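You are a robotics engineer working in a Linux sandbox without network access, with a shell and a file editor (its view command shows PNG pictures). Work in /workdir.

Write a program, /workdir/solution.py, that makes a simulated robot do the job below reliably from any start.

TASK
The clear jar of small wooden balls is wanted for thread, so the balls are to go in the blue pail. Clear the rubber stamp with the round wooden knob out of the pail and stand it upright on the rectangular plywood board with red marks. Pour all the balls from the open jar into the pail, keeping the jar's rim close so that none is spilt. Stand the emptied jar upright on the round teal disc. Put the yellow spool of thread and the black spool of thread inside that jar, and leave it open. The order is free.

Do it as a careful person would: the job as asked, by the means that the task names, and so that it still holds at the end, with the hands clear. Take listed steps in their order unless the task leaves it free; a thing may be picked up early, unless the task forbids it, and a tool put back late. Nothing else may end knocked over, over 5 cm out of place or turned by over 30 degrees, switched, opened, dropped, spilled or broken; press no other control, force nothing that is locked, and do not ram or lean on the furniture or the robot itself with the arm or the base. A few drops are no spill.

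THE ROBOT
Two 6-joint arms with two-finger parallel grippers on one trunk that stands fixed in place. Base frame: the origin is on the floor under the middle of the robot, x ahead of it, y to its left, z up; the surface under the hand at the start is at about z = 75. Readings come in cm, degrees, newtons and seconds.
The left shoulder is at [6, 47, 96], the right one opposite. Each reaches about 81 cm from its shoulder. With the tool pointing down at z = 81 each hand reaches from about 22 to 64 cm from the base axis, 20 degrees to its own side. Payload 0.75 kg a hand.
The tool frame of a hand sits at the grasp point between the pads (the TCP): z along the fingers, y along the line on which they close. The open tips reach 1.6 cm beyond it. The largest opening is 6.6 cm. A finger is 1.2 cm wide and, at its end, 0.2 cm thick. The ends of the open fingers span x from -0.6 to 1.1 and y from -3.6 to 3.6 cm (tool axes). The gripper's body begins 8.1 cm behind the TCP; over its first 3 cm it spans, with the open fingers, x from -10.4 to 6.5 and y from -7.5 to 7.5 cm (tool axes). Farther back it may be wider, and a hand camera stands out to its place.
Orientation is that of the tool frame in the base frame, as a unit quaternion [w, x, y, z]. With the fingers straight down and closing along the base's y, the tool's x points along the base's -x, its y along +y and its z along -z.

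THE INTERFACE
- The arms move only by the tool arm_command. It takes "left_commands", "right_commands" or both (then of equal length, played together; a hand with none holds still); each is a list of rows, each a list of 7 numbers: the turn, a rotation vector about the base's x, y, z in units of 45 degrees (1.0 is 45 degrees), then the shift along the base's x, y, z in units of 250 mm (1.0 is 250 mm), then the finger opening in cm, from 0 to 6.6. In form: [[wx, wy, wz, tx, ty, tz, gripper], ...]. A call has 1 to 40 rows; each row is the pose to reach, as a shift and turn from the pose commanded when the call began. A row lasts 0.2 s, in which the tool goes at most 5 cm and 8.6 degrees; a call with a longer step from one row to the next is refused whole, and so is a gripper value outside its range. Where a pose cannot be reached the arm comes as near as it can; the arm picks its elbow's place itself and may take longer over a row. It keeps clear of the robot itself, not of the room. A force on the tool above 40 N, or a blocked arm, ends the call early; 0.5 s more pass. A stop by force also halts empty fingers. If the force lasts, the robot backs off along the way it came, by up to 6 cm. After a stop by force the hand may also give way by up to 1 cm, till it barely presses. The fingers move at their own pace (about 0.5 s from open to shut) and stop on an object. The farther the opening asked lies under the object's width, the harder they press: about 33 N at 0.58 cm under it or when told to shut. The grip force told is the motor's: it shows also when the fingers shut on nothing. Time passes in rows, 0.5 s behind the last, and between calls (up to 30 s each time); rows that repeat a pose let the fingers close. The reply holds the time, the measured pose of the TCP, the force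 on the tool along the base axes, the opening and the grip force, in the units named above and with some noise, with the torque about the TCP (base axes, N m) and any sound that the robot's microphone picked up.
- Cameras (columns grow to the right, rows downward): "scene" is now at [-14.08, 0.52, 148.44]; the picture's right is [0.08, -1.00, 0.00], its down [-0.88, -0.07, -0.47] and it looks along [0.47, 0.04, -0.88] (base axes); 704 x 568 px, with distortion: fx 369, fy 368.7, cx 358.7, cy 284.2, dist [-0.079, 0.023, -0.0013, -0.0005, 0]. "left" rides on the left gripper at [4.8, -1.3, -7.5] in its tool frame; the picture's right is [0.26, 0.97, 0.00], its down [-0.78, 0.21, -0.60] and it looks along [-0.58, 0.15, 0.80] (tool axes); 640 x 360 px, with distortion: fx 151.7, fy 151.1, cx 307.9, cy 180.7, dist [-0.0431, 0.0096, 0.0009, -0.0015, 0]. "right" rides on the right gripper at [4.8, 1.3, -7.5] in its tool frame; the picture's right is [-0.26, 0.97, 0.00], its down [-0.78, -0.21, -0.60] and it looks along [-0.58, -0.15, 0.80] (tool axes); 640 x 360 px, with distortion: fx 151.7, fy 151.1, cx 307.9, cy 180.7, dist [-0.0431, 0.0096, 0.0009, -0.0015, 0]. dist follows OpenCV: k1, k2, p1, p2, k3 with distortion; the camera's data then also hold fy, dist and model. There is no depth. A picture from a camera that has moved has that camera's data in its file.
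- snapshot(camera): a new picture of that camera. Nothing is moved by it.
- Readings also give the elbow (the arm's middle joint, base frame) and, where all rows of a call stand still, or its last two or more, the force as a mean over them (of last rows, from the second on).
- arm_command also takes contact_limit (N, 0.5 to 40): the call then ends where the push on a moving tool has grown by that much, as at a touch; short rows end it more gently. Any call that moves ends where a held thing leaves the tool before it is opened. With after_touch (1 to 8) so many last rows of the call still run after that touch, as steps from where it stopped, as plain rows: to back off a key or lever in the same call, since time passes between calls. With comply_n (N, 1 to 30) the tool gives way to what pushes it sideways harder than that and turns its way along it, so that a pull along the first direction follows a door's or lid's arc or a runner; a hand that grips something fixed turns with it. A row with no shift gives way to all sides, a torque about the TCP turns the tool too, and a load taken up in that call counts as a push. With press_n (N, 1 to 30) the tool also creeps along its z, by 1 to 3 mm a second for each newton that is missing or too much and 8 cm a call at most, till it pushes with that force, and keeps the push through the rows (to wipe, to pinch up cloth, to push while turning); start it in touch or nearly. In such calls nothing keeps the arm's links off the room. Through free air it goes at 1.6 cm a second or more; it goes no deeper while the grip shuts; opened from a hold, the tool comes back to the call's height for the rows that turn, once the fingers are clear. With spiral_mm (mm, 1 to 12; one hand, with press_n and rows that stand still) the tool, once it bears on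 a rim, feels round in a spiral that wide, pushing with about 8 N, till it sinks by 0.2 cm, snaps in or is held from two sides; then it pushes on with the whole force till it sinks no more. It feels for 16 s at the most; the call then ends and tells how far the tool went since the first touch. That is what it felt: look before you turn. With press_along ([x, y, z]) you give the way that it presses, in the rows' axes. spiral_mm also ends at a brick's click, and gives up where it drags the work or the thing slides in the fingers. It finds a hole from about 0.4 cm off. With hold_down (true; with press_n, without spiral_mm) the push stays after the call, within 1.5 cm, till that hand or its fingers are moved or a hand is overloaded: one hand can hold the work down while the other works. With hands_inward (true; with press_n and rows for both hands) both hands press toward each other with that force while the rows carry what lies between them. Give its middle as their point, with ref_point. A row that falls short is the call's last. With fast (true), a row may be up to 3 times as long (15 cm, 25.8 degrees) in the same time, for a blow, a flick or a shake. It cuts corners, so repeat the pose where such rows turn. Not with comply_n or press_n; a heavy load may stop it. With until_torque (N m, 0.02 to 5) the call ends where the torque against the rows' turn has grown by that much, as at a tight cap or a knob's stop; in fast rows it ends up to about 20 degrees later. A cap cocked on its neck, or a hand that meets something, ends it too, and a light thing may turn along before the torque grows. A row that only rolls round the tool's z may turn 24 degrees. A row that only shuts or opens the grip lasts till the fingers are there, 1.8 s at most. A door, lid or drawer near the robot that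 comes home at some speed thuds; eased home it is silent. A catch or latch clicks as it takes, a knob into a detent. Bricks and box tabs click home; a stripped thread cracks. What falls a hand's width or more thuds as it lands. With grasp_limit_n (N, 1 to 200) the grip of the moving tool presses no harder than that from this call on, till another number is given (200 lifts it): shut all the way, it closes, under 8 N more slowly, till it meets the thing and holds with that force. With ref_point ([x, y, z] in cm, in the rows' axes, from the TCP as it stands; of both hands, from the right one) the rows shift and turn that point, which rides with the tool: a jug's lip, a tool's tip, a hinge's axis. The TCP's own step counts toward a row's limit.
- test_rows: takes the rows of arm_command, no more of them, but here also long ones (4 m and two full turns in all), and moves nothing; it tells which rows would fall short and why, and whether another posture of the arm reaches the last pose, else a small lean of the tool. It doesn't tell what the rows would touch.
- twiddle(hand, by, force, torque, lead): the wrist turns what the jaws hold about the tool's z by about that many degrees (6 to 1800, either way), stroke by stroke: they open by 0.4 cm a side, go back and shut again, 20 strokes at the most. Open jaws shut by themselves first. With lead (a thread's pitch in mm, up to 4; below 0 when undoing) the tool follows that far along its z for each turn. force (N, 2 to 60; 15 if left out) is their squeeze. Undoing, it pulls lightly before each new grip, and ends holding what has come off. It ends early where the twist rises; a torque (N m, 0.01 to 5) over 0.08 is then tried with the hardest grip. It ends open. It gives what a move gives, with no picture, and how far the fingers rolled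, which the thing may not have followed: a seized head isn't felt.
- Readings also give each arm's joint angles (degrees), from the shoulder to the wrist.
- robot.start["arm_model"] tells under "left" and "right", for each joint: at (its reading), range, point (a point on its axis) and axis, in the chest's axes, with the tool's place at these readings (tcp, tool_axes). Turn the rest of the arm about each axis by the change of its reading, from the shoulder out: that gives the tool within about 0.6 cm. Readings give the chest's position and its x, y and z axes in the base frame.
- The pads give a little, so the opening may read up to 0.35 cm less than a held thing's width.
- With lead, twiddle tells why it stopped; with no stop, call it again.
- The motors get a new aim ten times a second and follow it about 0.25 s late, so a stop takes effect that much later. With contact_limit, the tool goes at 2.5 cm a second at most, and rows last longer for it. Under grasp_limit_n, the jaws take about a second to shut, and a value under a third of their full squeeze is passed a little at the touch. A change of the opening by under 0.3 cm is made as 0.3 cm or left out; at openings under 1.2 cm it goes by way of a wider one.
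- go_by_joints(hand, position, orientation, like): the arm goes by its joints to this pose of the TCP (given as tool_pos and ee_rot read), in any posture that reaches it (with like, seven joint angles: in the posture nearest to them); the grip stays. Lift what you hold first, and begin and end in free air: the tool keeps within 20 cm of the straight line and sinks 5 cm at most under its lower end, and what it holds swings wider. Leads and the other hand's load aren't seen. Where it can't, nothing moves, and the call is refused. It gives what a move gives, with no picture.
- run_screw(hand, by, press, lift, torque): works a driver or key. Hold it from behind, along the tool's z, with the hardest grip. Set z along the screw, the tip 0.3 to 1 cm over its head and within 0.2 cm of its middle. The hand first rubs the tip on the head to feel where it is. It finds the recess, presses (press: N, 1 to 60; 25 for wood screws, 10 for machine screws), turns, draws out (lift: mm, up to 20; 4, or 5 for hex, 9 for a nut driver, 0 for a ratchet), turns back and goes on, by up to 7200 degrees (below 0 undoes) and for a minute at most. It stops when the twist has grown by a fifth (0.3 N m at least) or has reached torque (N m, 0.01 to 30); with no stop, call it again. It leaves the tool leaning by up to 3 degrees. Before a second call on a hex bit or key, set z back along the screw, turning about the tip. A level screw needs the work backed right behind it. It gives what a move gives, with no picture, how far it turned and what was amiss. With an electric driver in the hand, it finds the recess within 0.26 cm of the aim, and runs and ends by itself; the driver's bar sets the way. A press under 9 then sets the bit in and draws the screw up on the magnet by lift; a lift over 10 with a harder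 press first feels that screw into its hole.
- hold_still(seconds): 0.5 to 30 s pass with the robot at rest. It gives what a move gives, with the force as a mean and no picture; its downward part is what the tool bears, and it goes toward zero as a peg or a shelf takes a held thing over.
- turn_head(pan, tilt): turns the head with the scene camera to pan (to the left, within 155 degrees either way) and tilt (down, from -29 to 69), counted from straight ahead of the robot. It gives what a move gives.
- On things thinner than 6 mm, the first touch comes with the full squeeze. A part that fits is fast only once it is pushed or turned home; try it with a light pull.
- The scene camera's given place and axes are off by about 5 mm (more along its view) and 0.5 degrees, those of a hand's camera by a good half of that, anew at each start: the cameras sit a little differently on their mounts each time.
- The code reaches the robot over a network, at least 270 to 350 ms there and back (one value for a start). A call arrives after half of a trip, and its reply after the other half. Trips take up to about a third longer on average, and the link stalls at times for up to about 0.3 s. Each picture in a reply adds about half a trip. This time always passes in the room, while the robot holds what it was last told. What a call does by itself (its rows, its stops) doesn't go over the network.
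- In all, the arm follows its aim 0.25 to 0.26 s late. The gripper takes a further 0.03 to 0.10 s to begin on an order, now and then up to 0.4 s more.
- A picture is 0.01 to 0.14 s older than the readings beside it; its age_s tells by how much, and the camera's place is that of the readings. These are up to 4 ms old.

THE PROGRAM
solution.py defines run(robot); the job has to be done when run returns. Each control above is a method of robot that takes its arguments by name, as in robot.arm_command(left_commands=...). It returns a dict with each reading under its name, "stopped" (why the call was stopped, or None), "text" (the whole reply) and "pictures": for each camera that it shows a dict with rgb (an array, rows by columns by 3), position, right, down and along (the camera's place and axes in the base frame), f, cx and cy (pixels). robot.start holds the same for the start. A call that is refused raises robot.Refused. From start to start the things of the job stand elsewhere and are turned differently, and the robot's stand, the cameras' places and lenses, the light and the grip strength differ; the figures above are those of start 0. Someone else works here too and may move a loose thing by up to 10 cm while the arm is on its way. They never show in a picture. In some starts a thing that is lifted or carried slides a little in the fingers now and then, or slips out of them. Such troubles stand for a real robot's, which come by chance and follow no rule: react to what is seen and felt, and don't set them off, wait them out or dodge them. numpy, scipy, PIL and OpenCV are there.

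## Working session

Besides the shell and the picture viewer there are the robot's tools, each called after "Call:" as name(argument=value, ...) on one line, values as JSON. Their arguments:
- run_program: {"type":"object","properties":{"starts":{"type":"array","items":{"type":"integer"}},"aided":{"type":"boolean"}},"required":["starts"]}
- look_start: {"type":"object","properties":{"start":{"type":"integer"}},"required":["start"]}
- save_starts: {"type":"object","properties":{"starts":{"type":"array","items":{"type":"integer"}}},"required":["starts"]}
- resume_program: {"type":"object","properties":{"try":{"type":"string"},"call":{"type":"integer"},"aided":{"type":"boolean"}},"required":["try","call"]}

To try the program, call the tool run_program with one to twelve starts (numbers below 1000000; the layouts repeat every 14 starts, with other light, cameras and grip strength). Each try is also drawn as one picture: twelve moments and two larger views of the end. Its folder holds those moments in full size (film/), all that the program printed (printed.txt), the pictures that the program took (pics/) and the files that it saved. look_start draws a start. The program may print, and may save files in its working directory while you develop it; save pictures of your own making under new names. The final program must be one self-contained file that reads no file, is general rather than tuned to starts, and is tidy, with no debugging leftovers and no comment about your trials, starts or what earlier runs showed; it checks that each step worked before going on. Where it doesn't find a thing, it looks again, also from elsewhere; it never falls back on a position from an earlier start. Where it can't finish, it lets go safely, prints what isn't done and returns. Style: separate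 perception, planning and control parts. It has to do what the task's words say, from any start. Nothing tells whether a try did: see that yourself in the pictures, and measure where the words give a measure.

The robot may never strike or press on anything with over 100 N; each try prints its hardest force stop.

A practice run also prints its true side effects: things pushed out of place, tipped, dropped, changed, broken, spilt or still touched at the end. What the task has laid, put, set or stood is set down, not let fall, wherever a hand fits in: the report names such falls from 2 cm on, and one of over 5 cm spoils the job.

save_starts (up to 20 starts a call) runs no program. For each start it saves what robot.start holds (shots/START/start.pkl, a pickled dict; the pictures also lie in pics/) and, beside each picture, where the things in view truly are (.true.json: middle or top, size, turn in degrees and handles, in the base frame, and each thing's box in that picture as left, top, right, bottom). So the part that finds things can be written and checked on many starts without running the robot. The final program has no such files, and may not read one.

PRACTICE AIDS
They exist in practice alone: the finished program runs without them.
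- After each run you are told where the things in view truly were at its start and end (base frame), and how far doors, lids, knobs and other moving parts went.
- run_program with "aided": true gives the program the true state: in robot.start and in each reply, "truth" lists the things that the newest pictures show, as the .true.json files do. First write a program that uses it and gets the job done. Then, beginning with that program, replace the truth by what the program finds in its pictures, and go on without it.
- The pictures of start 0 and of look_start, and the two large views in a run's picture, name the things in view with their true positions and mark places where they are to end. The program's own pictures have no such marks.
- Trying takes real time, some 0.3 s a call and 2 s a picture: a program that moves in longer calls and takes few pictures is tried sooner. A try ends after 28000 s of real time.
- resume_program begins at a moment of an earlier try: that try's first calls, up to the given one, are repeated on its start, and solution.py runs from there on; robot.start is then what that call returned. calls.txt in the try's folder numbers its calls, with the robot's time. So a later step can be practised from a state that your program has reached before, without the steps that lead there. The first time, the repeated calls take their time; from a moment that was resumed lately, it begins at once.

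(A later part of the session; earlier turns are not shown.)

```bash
            foot = find_clear_jar(view, jar.p, reach)
            note("jar", foot, view.score)
            if foot is None:
                raise Setback("the jar is no longer where it was")
            jar = Pose(foot, jar.R)
            arm.settle(grip.at(jar).shifted(distance * back), distance / 20)
        arm.settle(grip.at(jar))
        arm.grasp(grip, jar, (2 * JAR_RADIUS - 0.8, 2 * JAR_RADIUS + 0.4))
        del self.things["jar"]
        arm.withdraw()

    def pour(self):
        arm = self.right
        tilting, pouring = plan_pour(arm, arm.held, self.things["pail"])
        arm.travel(tilting[0], self.things)
        try:
            arm.move(*tilting[1:])
            shift = self.pail_under(arm, arm.look()) - self.things["pail"]
            self.tip_out([pose.shifted(shift) for pose in pouring])
        finally:
            if arm.held:
                arm.move(*[pose.shifted(2 * UP) for pose in tilting[::-1]])

    def tip_out(self, poses):
        """Turn the jar over till it is empty; balls that lodge at its shoulder are shaken out."""
        arm = self.right
        arm.move(poses[0], pace=0.7)
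        arm.move(*poses[1:-1], pace=0.5)
        for _ in range(4):
            arm.move(poses[-2], poses[-3].shifted(2 * UP), pace=0.5)
            left = ball_area(arm.look(), arm.load())
            note("balls", left)
            if left < 0.12:
                self.done.add("balls")
                break
            arm.move(*poses[-2:], pace=0.5)
            arm.move(*[Pose(poses[-1].p, poses[-1].R @ turn(roll * UP)) for roll in (-0.2, 0.0) * 3])
        arm.move(*[pose.shifted(2 * UP) for pose in poses[1::-1]])
        if "balls" not in self.done:
            raise Setback("balls stay in the jar")

    def stand_jar(self):
        arm = self.right
        goal = plan_reach(arm, arm.held, self.things["disc"], OPEN, self.things)
        pose = arm.held.at(goal)
        arm.travel(pose.shifted(-9 * pose.R[:, 2] + 2 * UP), self.things)
        disc = find_disc(arm.look(self.survey), around(goal.p, 3))
        note("disc", disc, goal.p)
        self.check_unmoved("disc")
        if disc is not None:
            pose = pose.shifted((disc - goal.p) / 2)
        arm.move(pose.shifted(5.5 * UP))
        arm.set_down(pose)
        self.things["jar"] = goal.p.copy()

    # The spools.

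    def stow(self, name):
        arm = self.right
        arm.bend_wrist(DOWN, self.things)
        if not arm.held:
            spool = self.need(name)
            if not is_upright(spool):
                self.raise_up(arm, name, spool)
                return
            others = without(self.things, name)
            candidates = grips(name, DOWN, SPOOL_PITCHES, SPOOL_HEIGHT, TIP - SPOOL_OVERLAP)
            grip = choose_grip(arm, candidates, SPOOL_OPENING, (spool.p, others),
                               (self.things["jar"] + 6 * UP, without(others, "jar")))
            self.take(arm, grip, plan_reach(arm, grip, spool.p, SPOOL_OPENING, others), SPOOL_OPENING, (8.0, 2.3))
        self.put_in_jar()

    def look_at_jar(self, near, reach):
        arm = self.right
        view = arm.look(self.survey)
        view.hide(arm.pose.to_world(arm.held.outline()))
        jar = find_clear_jar(view, near, reach)
        note("jar", jar, view.score, near)
        if jar is None:
            raise Setback("the jar is no longer where it was")
        return jar

    def put_in_jar(self):
        arm, grip, jar = self.right, self.right.held, self.things["jar"]
        heading = heading_of(plan_reach(arm, grip, jar + 6 * UP, 3.5, without(self.things, "jar")))
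        arm.travel(plan_view(arm, jar + 4 * UP, heading, 70, 21), self.things)
        jar = self.look_at_jar(jar, 3.0)
        arm.settle(grip.at(standing(jar + (JAR_HEIGHT + 2.0) * UP, heading)), 0.6)
        jar = self.look_at_jar(jar, 1.0)
        pose = grip.at(standing(jar + (JAR_HEIGHT + 0.6) * UP, heading))
        arm.settle(pose, 0.25)
        tips = pose.to_world([PAD_X, 0, TIP])[2]
        rests = arm.sink(pose.shifted((jar[2] + JAR_HEIGHT + ABOVE_MOUTH - tips) * UP), 1.5)
        note("rests", rests, arm.pose.p)
        arm.release(arm.width + 0.6)
        if not rests:
            arm.set_opening(2.0)
        arm.withdraw()

    # Carrying on till all is done.

    def next_step(self):
        """What to do next, as the name of the thing and the task; None when all is done."""
        if "stamp" not in self.done:
            return "stamp", self.clear_stamp
        if "jar" not in self.done:
            return "jar", self.empty_jar
        left = [name for name in SPOOLS if name not in self.done]
        if left:
            name = self.right.held.name if self.right.held else min(left, key=lambda name: self.tries[name] // 4)
            return name, lambda: self.stow(name)
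        return None

    def work(self):
        self.tries = dict.fromkeys(GOALS, 0)
        for _ in range(3 * ATTEMPTS):
            try:
                self.look_around()
                step = self.next_step()
                if step is None or self.tries[step[0]] >= ATTEMPTS:
                    return
                name, task = step
                self.tries[name] += 1
                self.lay_down(lambda arm: arm.held.name != name)
                task()
            except (Setback, self.robot.Refused) as setback:
                self.recover(setback)

    def lay_down(self, condition):
        """Put back what a hand holds, if the condition applies to that hand."""
        for arm in self.arms:
            if arm.held and condition(arm):
                name = arm.held.name
                self.things[name] = self.support(place_of(name, arm.put_back(self.things)))

    def recover(self, setback):
        """Note what went wrong, put back what is badly held and get the hands clear."""
        for _ in range(3):
            print(f"Setback: {setback}.")
            if isinstance(setback, Slip):
                self.things[setback.name] = self.support(setback.place)
            try:
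                self.lay_down(lambda arm: arm.slid or not is_upright(arm.taken_at.carry(arm.held.load)))
                for arm in self.arms:
                    if arm.pose.p[2] < RIM - 4:
                        arm.withdraw()
                return
            except (Setback, self.robot.Refused) as another:
                setback = another

    def finish(self):
        """Let go of everything, take the hands away and tell what is not done."""
        for _ in range(3):
            try:
                self.lay_down(lambda arm: True)
                for arm in self.arms:
                    arm.park(self.things)
                break
            except (Setback, self.robot.Refused) as setback:
                self.recover(setback)
        undone = [text for name, text in GOALS.items() if name not in self.done]
        print("Not done: " + "; ".join(undone) + "." if undone else "The job is done.")


def run(robot):
    job = Job(robot)
    job.work()
    job.finish()
E
sed -i 's/^ATTEMPTS = 3$//' dev/tail.py; dev/build.sh
```

```text
1650 solution.py
```

```bash
cd /workdir && wc -l src/*.py && cat src/a_common.py
```

```text
  169 src/a_common.py
  516 src/b_perception.py
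  279 src/c_planning.py
  221 src/d_control.py
  410 src/e_job.py
 1595 total
"""Empty the jar of wooden balls into the pail and keep the two thread spools in it.

Lengths are in cm and angles in degrees unless noted. Places are given in the frame in which
the head camera sees the table; each hand finds its own pose in that frame from its camera.
"""
from collections import namedtuple

import cv2
import numpy as np
from scipy.ndimage import gaussian_filter1d
from scipy.optimize import least_squares
from scipy.spatial.transform import Rotation

# Sizes of the things.
TABLE = 75.0
PAIL_RADIUS, PAIL_FOOT_RADIUS, PAIL_HEIGHT, PAIL_FLOOR = 9.55, 7.7, 17.0, 0.4
STAMP_WIDTH, STAMP_BLOCK, STAMP_HEIGHT, KNOB_RADIUS, KNOB_HEIGHT = 3.2, 1.85, 7.8, 1.55, 6.2
BOARD_LENGTH, BOARD_WIDTH, BOARD_HEIGHT = 16.0, 8.0, 0.6
DISC_RADIUS, DISC_HEIGHT = 4.5, 0.5
JAR_RADIUS, JAR_SHOULDER, JAR_HEIGHT, NECK_RADIUS, MOUTH_RADIUS = 2.88, 6.3, 8.0, 2.5, 2.28
SPOOL_RADIUS, SPOOL_HEIGHT, THREAD_RADIUS = 1.4, 4.3, 1.25
RIM = TABLE + PAIL_HEIGHT
SPOOLS = ("yellow", "black")

# The gripper, in tool axes.
OPEN = 6.6
TIP = 1.6
PAD_X = 0.3

UP = np.array([0.0, 0.0, 1.0])


class Setback(Exception):
    """A step did not go as planned; it can be tried again after a new look."""


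class Slip(Setback):
    """A thing has left the fingers above this place."""

    def __init__(self, name, place):
        super().__init__(f"the {label(name)} slipped out of the fingers")
        self.name, self.place = name, place


def label(name):
    return f"{name} spool" if name in SPOOLS else name


# ======================================================================================
# Geometry
# ======================================================================================

class Pose(namedtuple("Pose", "p R")):
    """A frame: origin p, and axes as the columns of R."""

    def to_world(self, points):
        return np.asarray(points, float) @ self.R.T + self.p

    def to_local(self, points):
        return (np.asarray(points, float) - self.p) @ self.R

    def carry(self, other):
        return Pose(self.to_world(other.p), self.R @ other.R)

    def inverse(self):
        return Pose(-self.p @ self.R, self.R.T)

    def shifted(self, shift):
        return Pose(self.p + shift, self.R)

    def blend(self, other, share):
        return Pose(self.p + share * (other.p - self.p),
                    turn(share * turn_of(other.R @ self.R.T)) @ self.R)


def turn(vector):
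    """Rotation matrix of a rotation vector in radians."""
    return cv2.Rodrigues(np.asarray(vector, float))[0]


def turn_of(matrix):
    return Rotation.from_matrix(matrix).as_rotvec()


def unit(vector):
    return vector / np.maximum(np.linalg.norm(vector, axis=-1, keepdims=True), 1e-9)


def square_to(direction):
    """Two unit vectors at right angles to a direction and to each other."""
    first = unit(np.cross(direction, [0.8, 0.6, 0.1]))
    return np.array([first, np.cross(direction, first)])


def at_height(place, z):
    return np.array([place[0], place[1], z])


def flat_distance(a, b):
    return float(np.hypot(a[0] - b[0], a[1] - b[1]))


def ring(radius, z=0.0, count=12, span=(0, 360)):
    angles = np.radians(span[0] + (span[1] - span[0]) * (np.arange(count) + 0.5) / count)
    return np.column_stack([radius * np.cos(angles), radius * np.sin(angles), np.full(count, z)])


def lattice(*axes):
    return np.stack(np.meshgrid(*axes, indexing="ij"), -1).reshape(-1, len(axes))


def lathe(*profile):
    """Points on a round body whose profile is given as pairs of radius and height."""
    return np.vstack([ring(radius, z, 32) for radius, z in profile])


def finger_points(opening, length=9.5, step=1.0):
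    """Edges of the two wedge-shaped fingers, in tool axes."""
    points = []
    for back in np.arange(0.0, length + 1e-6, step):
        half = 0.55 + 0.28 * min(back, 7.0)
        for out in (0.05 * back, 0.1 + 0.39 * min(back, 6.6)):
            points += [(PAD_X + a * half, b * (opening / 2 + out), TIP - back)
                       for a in (-1, 0, 1) for b in (-1, 1)]
    return np.array(points)


# A thing in its own frame, which has z up from its foot: the radius and height of the space it takes,
# half its thickness when it lies, and its convex parts.
Body = namedtuple("Body", "radius height flank parts")
BODIES = {
    "stamp": Body(3.5, STAMP_HEIGHT, STAMP_WIDTH / 2, [
        np.vstack([lattice([-1.55, 1.55], [-2.85, 2.85], [0.45, STAMP_BLOCK]),
                   lattice([-1.35, 1.35], [-3.05, 3.05], [0.45, STAMP_BLOCK]),
                   lattice([-1.4, 1.4], [-2.85, 2.85], [0.05])]),
        lathe((0.72, STAMP_BLOCK), (0.72, 3.7)),
        lathe((0.75, 3.7), (1.3, 5.2), *[(KNOB_RADIUS * np.cos(a), KNOB_HEIGHT + KNOB_RADIUS * np.sin(a))
                                         for a in np.radians(np.arange(-20, 91, 10))])]),
    "jar": Body(JAR_RADIUS, JAR_HEIGHT, JAR_RADIUS,
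                [lathe((JAR_RADIUS, 0.1), (JAR_RADIUS, JAR_SHOULDER), (NECK_RADIUS, JAR_HEIGHT))]),
    **dict.fromkeys(SPOOLS, Body(SPOOL_RADIUS, SPOOL_HEIGHT, SPOOL_RADIUS,
                                 [lathe((SPOOL_RADIUS, 0.0), (SPOOL_RADIUS, SPOOL_HEIGHT))]))}


def standing(foot, heading=0.0):
    return Pose(np.asarray(foot, float), turn(np.radians(heading) * UP))


def tipped(name, place, heading, tilt=90.0):
    """The frame of a thing that has tipped toward the heading and has its middle over the place."""
    axes = turn(np.radians(heading) * UP) @ turn([0, np.radians(tilt), 0])
    body = BODIES[name]
    return Pose(place - body.height / 2 * axes[:, 2] * [1, 1, 0] - body.flank * axes[2, 0] * UP, axes)


def place_of(name, thing):
    """The point of a thing's support that lies under its middle."""
    body = BODIES[name]
    return thing.p + body.height / 2 * thing.R[:, 2] * [1, 1, 0] + body.flank * thing.R[2, 0] * UP


def is_upright(thing):
    return thing.R[2, 2] > 0.9


def heading_of(pose):
    """The direction of a tool that closes sideways, or the one in which a thing has tipped."""
    return np.degrees(np.arctan2(-pose.R[0, 1], pose.R[1, 1]))
```

```bash
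cd /workdir && cat src/b_perception.py
```

```text
# ======================================================================================
# Perception
# ======================================================================================

# A colour is (brightness, red over green, green over blue) in logs, relative to the table top.
Colour = namedtuple("Colour", "mean spread")
BARE = Colour((0.0, 0.0, 0.0), (0.25, 0.07, 0.07))
TEAL = Colour((0.2, -0.42, -0.19), (0.6, 0.12, 0.12))
WHITE = Colour((0.55, -0.13, -0.16), (0.3, 0.12, 0.12))
PLYWOOD = Colour((0.2, 0.04, 0.11), (0.4, 0.1, 0.12))
RED = Colour((-0.14, 0.42, 0.08), (0.5, 0.17, 0.18))
BALLS = Colour((-0.6, 0.02, 0.12), (0.45, 0.1, 0.14))
THREADS = {"yellow": Colour((-0.4, 0.02, 0.95), (0.6, 0.15, 0.45)),
           "black": Colour((-1.5, -0.09, -0.24), (0.55, 0.2, 0.25))}

# Weights of red, green and blue that make an outline stand out.
BRIGHTNESS = np.array([1, 1, 1]) / 3
BLUENESS = np.array([-1.0, 0.4, 0.6])
YELLOWNESS = np.array([0.5, 0.5, -0.6])
WHITENESS = np.array([0.0, 0.0, 1.0])

WORK_ZONE = ((22.0, 66.0), (-52.0, 52.0))
MAP_ZONE = ((22.0, 88.0), (-60.0, 54.0))

Circle = namedtuple("Circle", "centre scale support")
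Match = namedtuple("Match", "score pose")


class View:
    """One picture with its camera model."""

    def __init__(self, picture):
        self.rgb = picture["rgb"].astype(np.float32)
        left, _, right = np.linalg.svd(
            np.column_stack([picture["right"], picture["down"], picture["along"]]))
        self.pose = Pose(np.array(picture["position"], float), left @ right)
        self.matrix = np.array([[picture["f"], 0, picture["cx"]],
                                [0, picture.get("fy", picture["f"]), picture["cy"]], [0, 0, 1.0]])
        self.distortion = np.array(picture.get("dist", np.zeros(5)), float)
        self.hidden = np.zeros(self.rgb.shape[:2], np.uint8)
        self.table = None

    def project(self, points, pose=None):
        local = (pose or self.pose).to_local(points)
        depth = np.maximum(local[..., 2], 1e-3)
        x, y = np.clip(local[..., 0] / depth, -4, 4), np.clip(local[..., 1] / depth, -4, 4)
        k1, k2, p1, p2, k3 = self.distortion
        r2 = np.minimum(x * x + y * y, 8.0)
        gain = 1 + r2 * (k1 + r2 * (k2 + r2 * k3))
        u = x * gain + 2 * p1 * x * y + p2 * (r2 + 2 * x * x)
        v = y * gain + 2 * p2 * x * y + p1 * (r2 + 2 * y * y)
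        pixels = np.stack([u, v], -1) * self.matrix.diagonal()[:2] + self.matrix[:2, 2]
        return np.where(local[..., 2:] > 0.1, pixels, -1e4)

    def rays(self, pixels):
        """Unit sight lines in the camera's own axes."""
        flat = cv2.undistortPointsIter(np.asarray(pixels, float).reshape(-1, 1, 2), self.matrix,
                                       self.distortion, None, None, (3, 20, 1e-6)).reshape(-1, 2)
        return unit(np.column_stack([flat, np.ones(len(flat))])).reshape(*pixels.shape[:-1], 3)

    def sample(self, image, points):
        """Values of a one-channel image at points in space; NaN where the picture has none."""
        pixels = self.project(points).astype(np.float32)
        count = pixels.size // 2
        padded = np.resize(pixels, (-(-count // 1024), 1024, 2))
        image = np.where(self.hidden, np.nan, image).astype(np.float32)
        values = cv2.remap(image, padded, None, cv2.INTER_LINEAR, borderValue=np.nan)
        return values.ravel()[:count].reshape(pixels.shape[:-1])

    def hide(self, points):
        """Ignore the part of the picture that a convex body covers."""
        hull = cv2.convexHull(np.round(self.project(points)).astype(np.int32))
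        cv2.fillConvexPoly(self.hidden, hull, 1)
        cv2.polylines(self.hidden, [hull], True, 1, 5)

    def channel(self, weights):
        return (self.rgb / self.table) @ weights

    def tint(self):
        logs = np.log((self.rgb + 8) / (self.table + 8))
        return np.dstack([logs.mean(2), logs[..., 0] - logs[..., 1], logs[..., 1] - logs[..., 2]])

    def likeness(self, colour):
        return np.exp(-0.5 * (((self.tint() - colour.mean) / colour.spread) ** 2).sum(2))


def table_colour(view):
    """Colour of the bare table top in this camera, the reference for all other colours."""
    points = lattice(np.arange(32, 58, 0.7), np.arange(-45, 45, 0.7), [TABLE])
    seen = np.column_stack([view.sample(view.rgb[..., k], points) for k in range(3)])
    seen = seen[np.isfinite(seen).all(1)]
    seen = seen[(seen[:, 0] > seen[:, 2]) & (seen.sum(1) > 150)]
    if len(seen) < 100:
        raise Setback("the table is not in view")
    return np.median(seen, axis=0)


def seen_mean(values, least=0.4):
    """Mean over the last axis of what is in view; NaN if too little of it is."""
    seen = np.isfinite(values)
    count = seen.sum(-1)
    total = np.where(seen, values, 0).sum(-1) / np.maximum(count, 1)
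    return np.where(count >= least * values.shape[-1], total, np.nan)


def around(place, reach):
    return (place[0] - reach, place[0] + reach), (place[1] - reach, place[1] + reach)


class Spots:
    """Candidate places on a level, each with axes (toward the camera, sideways, up)."""

    def __init__(self, view, zone, step, z):
        self.view = view
        self.places = lattice(np.arange(*zone[0], step), np.arange(*zone[1], step), [z])
        toward = unit((view.pose.p - self.places) * [1, 1, 0] + 1e-6 * np.array([1, 0, 0]))
        self.axes = np.stack([toward, np.cross(UP, toward), np.broadcast_to(UP, toward.shape)], 1)

    def sample(self, image, pattern):
        return self.view.sample(image, self.places[:, None] + np.asarray(pattern) @ self.axes)

    def mean(self, image, pattern):
        return seen_mean(self.sample(image, pattern))

    def best(self, score, least):
        score = np.nan_to_num(score, nan=-1.0)
        index = score.argmax()
        self.view.score = score[index]
        return self.places[index] if score[index] >= least else None


def edge_offsets(view, image, points, normals, reach):
    """How far along each normal the image falls most steeply, and by how much."""
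    steps = np.linspace(-reach, reach, 41)
    profile = view.sample(image, points[:, None] + steps[:, None] * normals[:, None])
    pixel = np.linalg.norm(points - view.pose.p, axis=1).mean() / view.matrix[0, 0]
    width = max(0.7 * pixel / (steps[1] - steps[0]), 0.7)
    fall = np.nan_to_num(-gaussian_filter1d(profile, width, axis=1, order=1))
    peak = np.clip(fall.argmax(1), 1, len(steps) - 2)
    before, top, after = (fall[np.arange(len(peak)), peak + k] for k in (-1, 0, 1))
    fine = np.clip(0.5 * (after - before) / np.maximum(2 * top - before - after, 1e-9), -1, 1)
    is_peak = (top >= before) & (top >= after) & (before != 0) & (after != 0)
    return steps[peak] + fine * (steps[1] - steps[0]), np.where(is_peak, 3.5 * width * top, 0.0)


def fit_circle(view, image, centre, radius, reach, contrast, slack=0.1):
    """Fit the outline of a level circle that is brighter than its surroundings in the image."""
    spokes = ring(1.0, count=72)
    design = spokes + UP
    pixel = np.linalg.norm(centre - view.pose.p) / view.matrix[0, 0]
    size = radius
    for narrowing in (1.0, 0.7, 0.5):
        offsets, strength = edge_offsets(view, image, centre + size * spokes, spokes,
                                         max(narrowing * reach, 3 * pixel))
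        strong = strength > contrast
        fix = np.zeros(3)
        for tolerance in np.geomspace(max(reach, pixel), 0.6 * pixel, 6):
            weight = strong / (1 + ((offsets - design @ fix) / tolerance) ** 2)
            hold = pixel / (slack * radius)
            fix = np.linalg.lstsq(np.vstack([design * weight[:, None], np.diag([0.1, 0.1, hold])]),
                                  np.r_[offsets * weight, 0, 0, hold * (radius - size)], rcond=None)[0]
        centre, size = centre + fix * [1, 1, 0], size + fix[2]
    support = np.mean(strong & (np.abs(offsets - design @ fix) < pixel))
    return Circle(centre, size / radius, support)


def ranged(view, circle):
    """Centre of a fitted circle of known size, with its distance taken from how large it looks."""
    return view.pose.p + (circle.centre - view.pose.p) / circle.scale


def pail_blue(view):
    return np.clip((-0.15 - view.tint()[..., 1]) / 0.2, 0, 1)


def find_pail(view, zone=WORK_ZONE):
    blue = pail_blue(view)
    spots = Spots(view, zone, 0.7, RIM)
    inside = np.vstack([ring(0.88 * PAIL_RADIUS, count=20), ring(0.6 * PAIL_RADIUS)])
    outside = ring(1.12 * PAIL_RADIUS, count=24, span=(70, 290))
    place = spots.best(spots.mean(blue, inside) - spots.mean(blue, outside), 0.6)
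    if place is None:
        return None
    rim = fit_circle(view, view.channel(BLUENESS), place, PAIL_RADIUS, 1.6, 0.15, slack=0.005)
    return at_height(rim.centre, TABLE) if rim.support > 0.25 else None


def find_rim(view, near, reach):
    """Centre of the pail's rim from close above, where its size tells how far away it is."""
    blue = pail_blue(view)
    centres = at_height(near, RIM) + lattice(*[np.arange(-reach, reach, 0.4)] * 2, np.arange(-3, 3.1, 0.4))
    inside, outside = (view.sample(blue, centres[:, None] + ring(PAIL_RADIUS + k, count=36))
                       for k in (-0.4, 0.4))
    score = np.nan_to_num(inside - outside).mean(1)
    view.score = score.max()
    if score.max() < 0.3:
        return None
    return ranged(view, fit_circle(view, blue, centres[score.argmax()], PAIL_RADIUS, 0.6, 0.3))


def find_disc(view, zone=WORK_ZONE):
    teal = view.likeness(TEAL)
    spots = Spots(view, zone, 0.5, TABLE + DISC_HEIGHT)
    inside = ring(DISC_RADIUS - 0.6, count=20)
    outside = ring(DISC_RADIUS + 0.8, count=20)
    place = spots.best(spots.mean(teal, inside) - spots.mean(teal, outside), 0.45)
    if place is None:
        return None
    edge = fit_circle(view, view.channel(BLUENESS), place, DISC_RADIUS, 0.9, 0.15, slack=0.02)
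    return edge.centre if edge.support > 0.4 else None


def find_board(view, zone=WORK_ZONE):
    """Middle of the plywood board: found by its red marks, then placed by its four edges."""
    red = view.likeness(RED)
    spots = Spots(view, zone, 0.6, TABLE + BOARD_HEIGHT)
    marks = spots.mean(red, np.vstack([ring(0.7, count=5), ring(1.4, count=9), ring(2.1)]))
    wood = spots.mean(view.likeness(PLYWOOD), ring(3.4, count=16))
    place = spots.best(np.sqrt(np.minimum(marks, 0.4) * wood), 0.25)
    if place is None:
        return None
    yellow = view.channel(YELLOWNESS)
    ends = lattice([-BOARD_LENGTH / 2, BOARD_LENGTH / 2], np.linspace(-3, 3, 7), [0])
    sides = lattice(np.linspace(-7, 7, 12), [-BOARD_WIDTH / 2, BOARD_WIDTH / 2], [0])
    border = np.vstack([ends, sides])
    outward = np.sign(np.vstack([ends * [1, 0, 0], sides * [0, 1, 0]]))
    yaw = 0.0
    for reach, step, yaws, margin in ((2.0, 0.5, np.arange(0, 180, 6), 0.7),
                                      (0.6, 0.15, np.arange(-4, 5), 0.3)):
        places = place + lattice(*[np.arange(-reach, reach + 1e-6, step)] * 2, [0])
        turns = np.array([turn(np.radians(yaw + extra) * UP).T for extra in yaws])
        inner, outer = (view.sample(yellow, places[:, None, None] + (border + k * outward) @ turns)
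                        for k in (-margin, margin))
        contrast = np.nan_to_num(np.clip(inner - outer, -0.2, 0.2)).mean(-1)
        index = np.unravel_index(contrast.argmax(), contrast.shape)
        place, yaw = places[index[0]], yaw + yaws[index[1]]
    return place


def find_spool(view, name, zone=WORK_ZONE):
    """Foot of the standing spool with thread of this colour."""
    white, thread = view.likeness(WHITE), view.likeness(THREADS[name])
    spots = Spots(view, zone, 0.3, TABLE)
    top = spots.mean(white, ring(0.9, SPOOL_HEIGHT, 8))
    body = spots.mean(thread, np.vstack([ring(THREAD_RADIUS, z, 3, (-45, 45)) for z in (0.9, 1.8, 2.7)]))
    beside = spots.mean(thread, lattice([0, 1], [-2.0, 2.0], [1.8]))
    place = spots.best(np.sqrt(top * np.maximum(body - beside, 0)), 0.5)
    if place is None:
        return None
    flange = fit_flange(view, place + SPOOL_HEIGHT * UP, slack=0.01)
    return at_height(flange.centre, TABLE) if flange.support > 0.3 else place


def fit_flange(view, centre, slack=0.1):
    return fit_circle(view, view.channel(WHITENESS), centre, SPOOL_RADIUS, 0.7, 0.2, slack=slack)


def find_flange(view, near, reach):
    """The white top of a standing spool, seen from above."""
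    white = view.likeness(WHITE)
    spots = Spots(view, around(near, reach), 0.15, near[2])
    dull = spots.mean(white, ring(0.1, count=3)) + spots.mean(white, ring(1.8, count=16))
    place = spots.best(spots.mean(white, ring(0.9)) - dull / 2, 0.25)
    if place is None:
        return None
    flange = fit_flange(view, place)
    return flange if flange.support > 0.55 else None


def find_full_jar(view, zone=WORK_ZONE):
    """Foot of the jar, by the mottled heap of balls in it."""
    brightness = view.tint()[..., 0]
    spots = Spots(view, zone, 0.4, TABLE)
    heap = np.vstack([ring(2.3, z, 7, (-65, 65)) for z in (1.0, 1.8, 2.6)] + [ring(1.2, 3.0, 7)])
    beside = np.vstack([ring(3.7, 0.0, 7, (-80, 80)), lattice([0], [-3.6, 3.6], [1.5, 3.0])])
    shade = spots.sample(brightness, heap)
    grain = seen_mean(np.abs(shade - spots.sample(brightness, heap + [0.2, 0.4, 0.0])))
    darker = seen_mean(np.clip(spots.sample(brightness, beside) - seen_mean(shade)[:, None], 0, 0.6))
    colour = spots.mean(view.likeness(BALLS), heap)
    return spots.best(colour * darker / 0.6 * np.minimum(grain / 0.1, 1), 0.25)


def outline_of(view, parts):
    """Points on the outline of a body of convex parts as this camera sees it, and their outward normals."""
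    sight = unit(np.vstack(parts).mean(0) - view.pose.p)
    plane, hulls, rims = square_to(sight), [], []
    for part in parts:
        rays = part - view.pose.p
        depth = rays @ sight
        flat = (rays @ plane.T / depth[:, None]).astype(np.float32)
        corners = cv2.convexHull(flat, returnPoints=False).ravel()
        loop = np.r_[corners, corners[0]]
        length = np.r_[0, np.cumsum(np.linalg.norm(np.diff(flat[loop], axis=0), axis=1))]
        marks = np.arange(0, length[-1], 0.35 / depth.mean())
        even = np.column_stack([np.interp(marks, length, column)
                                for column in np.column_stack([flat, part / depth[:, None], 1 / depth])[loop].T])
        along = unit(np.roll(even[:, :2], -1, 0) - np.roll(even[:, :2], 1, 0))
        rims.append(np.column_stack([even[:, :2], even[:, 2:5] / even[:, 5:],
                                     np.column_stack([along[:, 1], -along[:, 0]]) @ plane]))
        hulls.append(flat[corners])
    free = np.array([row for own, rim in enumerate(rims) for row in rim
                     if all(cv2.pointPolygonTest(hull, tuple(row[:2]), False) < 0
                            for other, hull in enumerate(hulls) if other != own)])
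    return free[:, 2:5], free[:, 5:]


def any_edges(view):
    """A judge of shifted outlines: how well edges of any colour run along them."""
    down, right = np.gradient(cv2.GaussianBlur(view.tint() * [1, 3, 3], (0, 0), 1.0), axis=(0, 1))
    size = np.sqrt((right ** 2 + down ** 2).sum(2)) + 1e-9
    field = ((right + 1j * down) ** 2).sum(2) / size / (size + 0.02)

    def judge(points, normals, shifts):
        along = view.project(points + 0.05 * np.cross(normals, unit(points - view.pose.p))) - view.project(points)
        wanted, places = (unit(along) @ [1j, -1]) ** 2, shifts[:, None] + points
        return seen_mean(view.sample(field.real, places) * wanted.real
                         + view.sample(field.imag, places) * wanted.imag, 0.6)
    return judge


def glass_edges(view):
    """A judge of shifted outlines: how much darker it is just inside them, as behind glass."""
    brightness = cv2.GaussianBlur(view.tint()[..., 0], (0, 0), 0.5)

    def judge(points, normals, shifts):
        inner, outer = (view.sample(brightness, shifts[:, None] + points + k * normals) for k in (-0.15, 0.15))
        return np.nan_to_num(np.clip(outer - inner, -0.1, 0.2)).mean(1)
    return judge


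def match_body(view, judge, name, poses, reach, depth=0.0):
    """The pose whose outline fits best, shifted within reach on its level and within depth off it."""
    def best(poses, span, rises):
        matches = []
        for pose in poses:
            points, normals = outline_of(view, [pose.to_world(part) for part in BODIES[name].parts])
            sight = points.mean(0) - view.pose.p
            shifts = lattice(span, span, rises) @ np.array([[1, 0, 0], [0, 1, 0], sight / sight[2]])
            scores = np.nan_to_num(judge(points, normals, shifts))
            matches.append(Match(scores.max(), pose.shifted(shifts[scores.argmax()])))
        return max(matches, key=lambda match: match.score)

    rough = best(poses, np.arange(-reach, reach, 0.25), [0]).pose
    middle = place_of(name, rough)
    spun = [standing(middle, angle).carry(rough.shifted(-middle))
            for angle in (range(-6, 7, 3) if len(poses) > 1 else [0])]
    match = best(spun, np.arange(-0.49, 0.5, 0.07), np.arange(-depth, depth + 0.01, 0.2))
    view.score = match.score
    return match


def find_clear_jar(view, near, reach):
    """Foot of the standing jar, by its outline."""
    match = match_body(view, glass_edges(view), "jar", [standing(near)], reach)
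    return match.pose.p if match.score > 0.07 else None


def find_stamp(view, near, reach):
    """Frame of the stamp, whether it stands, leans or lies; its size tells how far away it is."""
    poses = ([standing(near, heading) for heading in range(0, 180, 12)]
             + [tipped("stamp", near, heading, tilt) for heading in range(0, 360, 12) for tilt in (90, 70, 50)])
    match = match_body(view, any_edges(view), "stamp", poses, reach, 1.4)
    return match.pose if match.score > 0.46 else None


def find_lying_spool(view, name, zone, depth=0.0):
    """Frame of the spool with thread of this colour when it lies on its side."""
    thread, white = view.likeness(THREADS[name]), view.likeness(WHITE)
    spots = Spots(view, zone, 0.3, TABLE + SPOOL_RADIUS)
    patch = spots.mean(thread, ring(0.7, count=8)) - 2 * spots.mean(thread, ring(3.2, count=16))
    ends = np.nan_to_num([spots.sample(white, ring(radius, count=16)) for radius in (1.9, 2.2, 2.5)]).max((0, 2))
    place = spots.best(patch * np.minimum(2 * ends, 1), 0.3)
    if place is None:
        return None
    poses = [tipped(name, at_height(place, TABLE), heading) for heading in range(0, 180, 12)]
    match = match_body(view, any_edges(view), name, poses, 1.0, depth)
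    return match.pose if match.score > 0.4 else None


def find_free_places(view, zone):
    """Places with nothing but bare table around them."""
    spots = Spots(view, zone, 2.0, TABLE)
    bare = spots.sample(view.likeness(BARE), np.vstack([ring(radius, count=20) for radius in (1, 2.5, 4, 5.5)]))
    return spots.places[(np.nan_to_num(bare) > 0.1).mean(1) > 0.95]


def area_within(view, mask, points):
    """Area in square cm that a mask covers inside the outline of some points, at their distance."""
    hull = cv2.convexHull(view.project(points).astype(np.int32))
    region = cv2.fillConvexPoly(np.zeros_like(view.hidden), hull, 1)
    solid = cv2.morphologyEx(mask * region * (1 - view.hidden), cv2.MORPH_OPEN, np.ones((3, 3)))
    return solid.sum() * (np.linalg.norm(points.mean(0) - view.pose.p) / view.matrix[0, 0]) ** 2


def thread_area(view, foot, name):
    """How much thread of this colour shows inside the standing jar."""
    inside = foot + np.vstack([ring(MOUTH_RADIUS, z) for z in (0.5, JAR_HEIGHT)])
    return area_within(view, view.likeness(THREADS[name]) > 0.3, inside)


def ball_area(view, jar):
    """How much wood shows at the shoulder of the upturned jar, seen against the pail."""
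    tint = cv2.GaussianBlur(view.tint(), (0, 0), 1.0)
    wooden = (tint[..., 0] > -0.9) & (tint[..., 1] > -0.15) & (tint[..., 2] > -0.12)
    return area_within(view, wooden, jar.to_world(np.vstack([ring(2.3, z) for z in (4.4, 6.6)])))


def find_camera_mount(view, tool):
    """How far the hand camera sits from its stated place, in tool axes, by the open fingertips."""
    points, normals, tangents = [], [], []
    for side in (-1, 1):
        near, far = np.array([0.84, side * 3.32, TIP]), np.array([-0.15, side * 3.32, TIP])
        edges = ((far, near - far, (0, 0, 1), np.linspace(0.25, 0.75, 5)),
                 (far, np.array([-0.27, side * 0.05, -1]), (-1, 0, 0.25), np.linspace(0.3, 2, 8)),
                 (near + [0, side * 0.15, 0], np.array([0.22, side * 0.39, -1]), (1, 0, 0.25),
                  np.linspace(0.3, 2, 8)))
        for start, direction, normal, shares in edges:
            points += [start + share * direction for share in shares]
            normals += [normal] * len(shares)
            tangents += [direction] * len(shares)
    points, normals = tool.to_world(points), unit(np.array(normals)) @ tool.R.T
    along = unit(view.project(points + 0.01 * np.array(tangents) @ tool.R.T) - view.project(points))
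    across = np.column_stack([-along[:, 1], along[:, 0]])
    dark = -view.rgb.mean(2)
    shift = np.zeros(3)
    for reach, image, scale in ((1.2, np.maximum(dark, -70), 2.0), (0.8, np.maximum(dark, -70), 1.0),
                                (0.4, dark, 0.5), (0.3, dark, 0.5)):
        offsets, _ = edge_offsets(view, image, points - shift, normals, reach)
        found = view.project(points - shift + offsets[:, None] * normals)
        fit = least_squares(lambda s: np.r_[((view.project(points - s) - found) * across).sum(1), s],
                            shift, loss="cauchy", f_scale=scale)
        shift = fit.x
    return shift @ tool.R, np.mean(np.abs(fit.fun[:-3]) < 0.7)


def match_table(view, survey, sights, pose, search, least):
    """Points of the table top in the head camera's picture, and the pixels that show them here."""
    def features(rgb):
        logs = np.log(rgb + 12)
        grey = logs.mean(2)
        return np.dstack([grey, 1.2 * (logs[..., 0] - logs[..., 2]), 2.5 * (logs[..., 1] - grey)])

    half = 8
    rays = sights @ pose.R.T
    points = pose.p + rays * ((TABLE + 0.2 - pose.p[2]) / np.minimum(rays[..., 2:], -1e-3))
    valid = rays[..., 2] < -0.2
    for axis, (low, high) in enumerate(MAP_ZONE):
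        valid &= (points[..., axis] > low) & (points[..., axis] < high)
    expected = cv2.remap(features(survey.rgb), survey.project(points).astype(np.float32), None,
                         cv2.INTER_LINEAR)
    expected = cv2.GaussianBlur(expected, (0, 0), 0.7)
    actual = cv2.GaussianBlur(features(view.rgb), (0, 0), 0.8)
    valid = cv2.erode(valid.astype(np.uint8), np.ones((2 * half + 3,) * 2), borderValue=0)
    corners = sum(cv2.cornerMinEigenVal(np.ascontiguousarray(expected[..., k]), 7) for k in range(3))
    corners *= valid * (1 - view.hidden)
    rows, columns = np.nonzero((corners == cv2.dilate(corners, np.ones((7, 7))))
                               & (corners > 0.002 * corners.max()))
    places, pixels = [], []
    for index in np.argsort(-corners[rows, columns])[:400]:
        v, u = rows[index], columns[index]
        top, left = max(0, v - half - search), max(0, u - half - search)
        score = cv2.matchTemplate(actual[top:v + half + search + 1, left:u + half + search + 1],
                                  expected[v - half:v + half + 1, u - half:u + half + 1],
                                  cv2.TM_CCOEFF_NORMED)
        _, peak, _, (a, b) = cv2.minMaxLoc(score)
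        if peak > least and 0 < a < score.shape[1] - 1 and 0 < b < score.shape[0] - 1:
            before = np.array([score[b, a - 1], score[b - 1, a]])
            after = np.array([score[b, a + 1], score[b + 1, a]])
            fine = 0.5 * (after - before) / (2 * peak - before - after + 1e-9)
            places.append(points[v, u])
            pixels.append(np.array([left + a + half, top + b + half]) + fine)
    return np.array(places), np.array(pixels)


def commonest_turn(seen, wanted):
    """The small rotation that brings the most sight lines onto their targets."""
    best, most = np.eye(3), 0.0
    for pair in np.random.default_rng(0).integers(len(seen), size=(200, 2)):
        left, _, right = np.linalg.svd(wanted[pair].T @ seen[pair])
        guess = left @ np.diag([1, 1, np.linalg.det(left @ right)]) @ right
        count = np.exp(-(np.linalg.norm(seen @ guess.T - wanted, axis=1) / 0.02) ** 2).sum()
        if count > most and np.trace(guess) > 2.97:
            best, most = guess, count
    return best


def locate_hand(view, survey, camera_pose, error, spread):
    """The hand's pose error (turn in radians, shift) that lines its picture up with the survey.

    camera_pose maps an error to the camera's pose; error and spread are the prior.
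    """
    height, width = view.hidden.shape
    sights = view.rays(lattice(np.arange(height), np.arange(width))[:, ::-1]).reshape(height, width, 3)
    estimate = error.copy()
    for search, least, scales in ((24, 0.7, (3, 3, 2, 2)), (5, 0.8, (1.5, 1.5, 1, 1)),
                                  (3, 0.8, (1.2, 0.8, 0.8, 0.8))):
        pose = camera_pose(estimate)
        places, pixels = match_table(view, survey, sights, pose, search, least)
        if len(places) < 12:
            return None
        if search > 5:
            rough = commonest_turn(view.rays(pixels) @ pose.R.T, unit(places - pose.p))
            estimate[:3] += turn_of(rough)
            estimate[3:] += pose.p - camera_pose(estimate).p

        def misfit(guess):
            return view.project(places, camera_pose(guess)) - pixels

        for scale in scales:
            weight = 1 / (1 + (misfit(estimate) ** 2).sum(1, keepdims=True) / scale ** 2)
            estimate = least_squares(lambda e: np.r_[(misfit(e) * weight).ravel(), (e - error) / spread],
                                     estimate, method="lm").x
    view.matches = (np.linalg.norm(misfit(estimate), axis=1) < 1.2).sum()
    return estimate if view.matches >= 12 else None
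```

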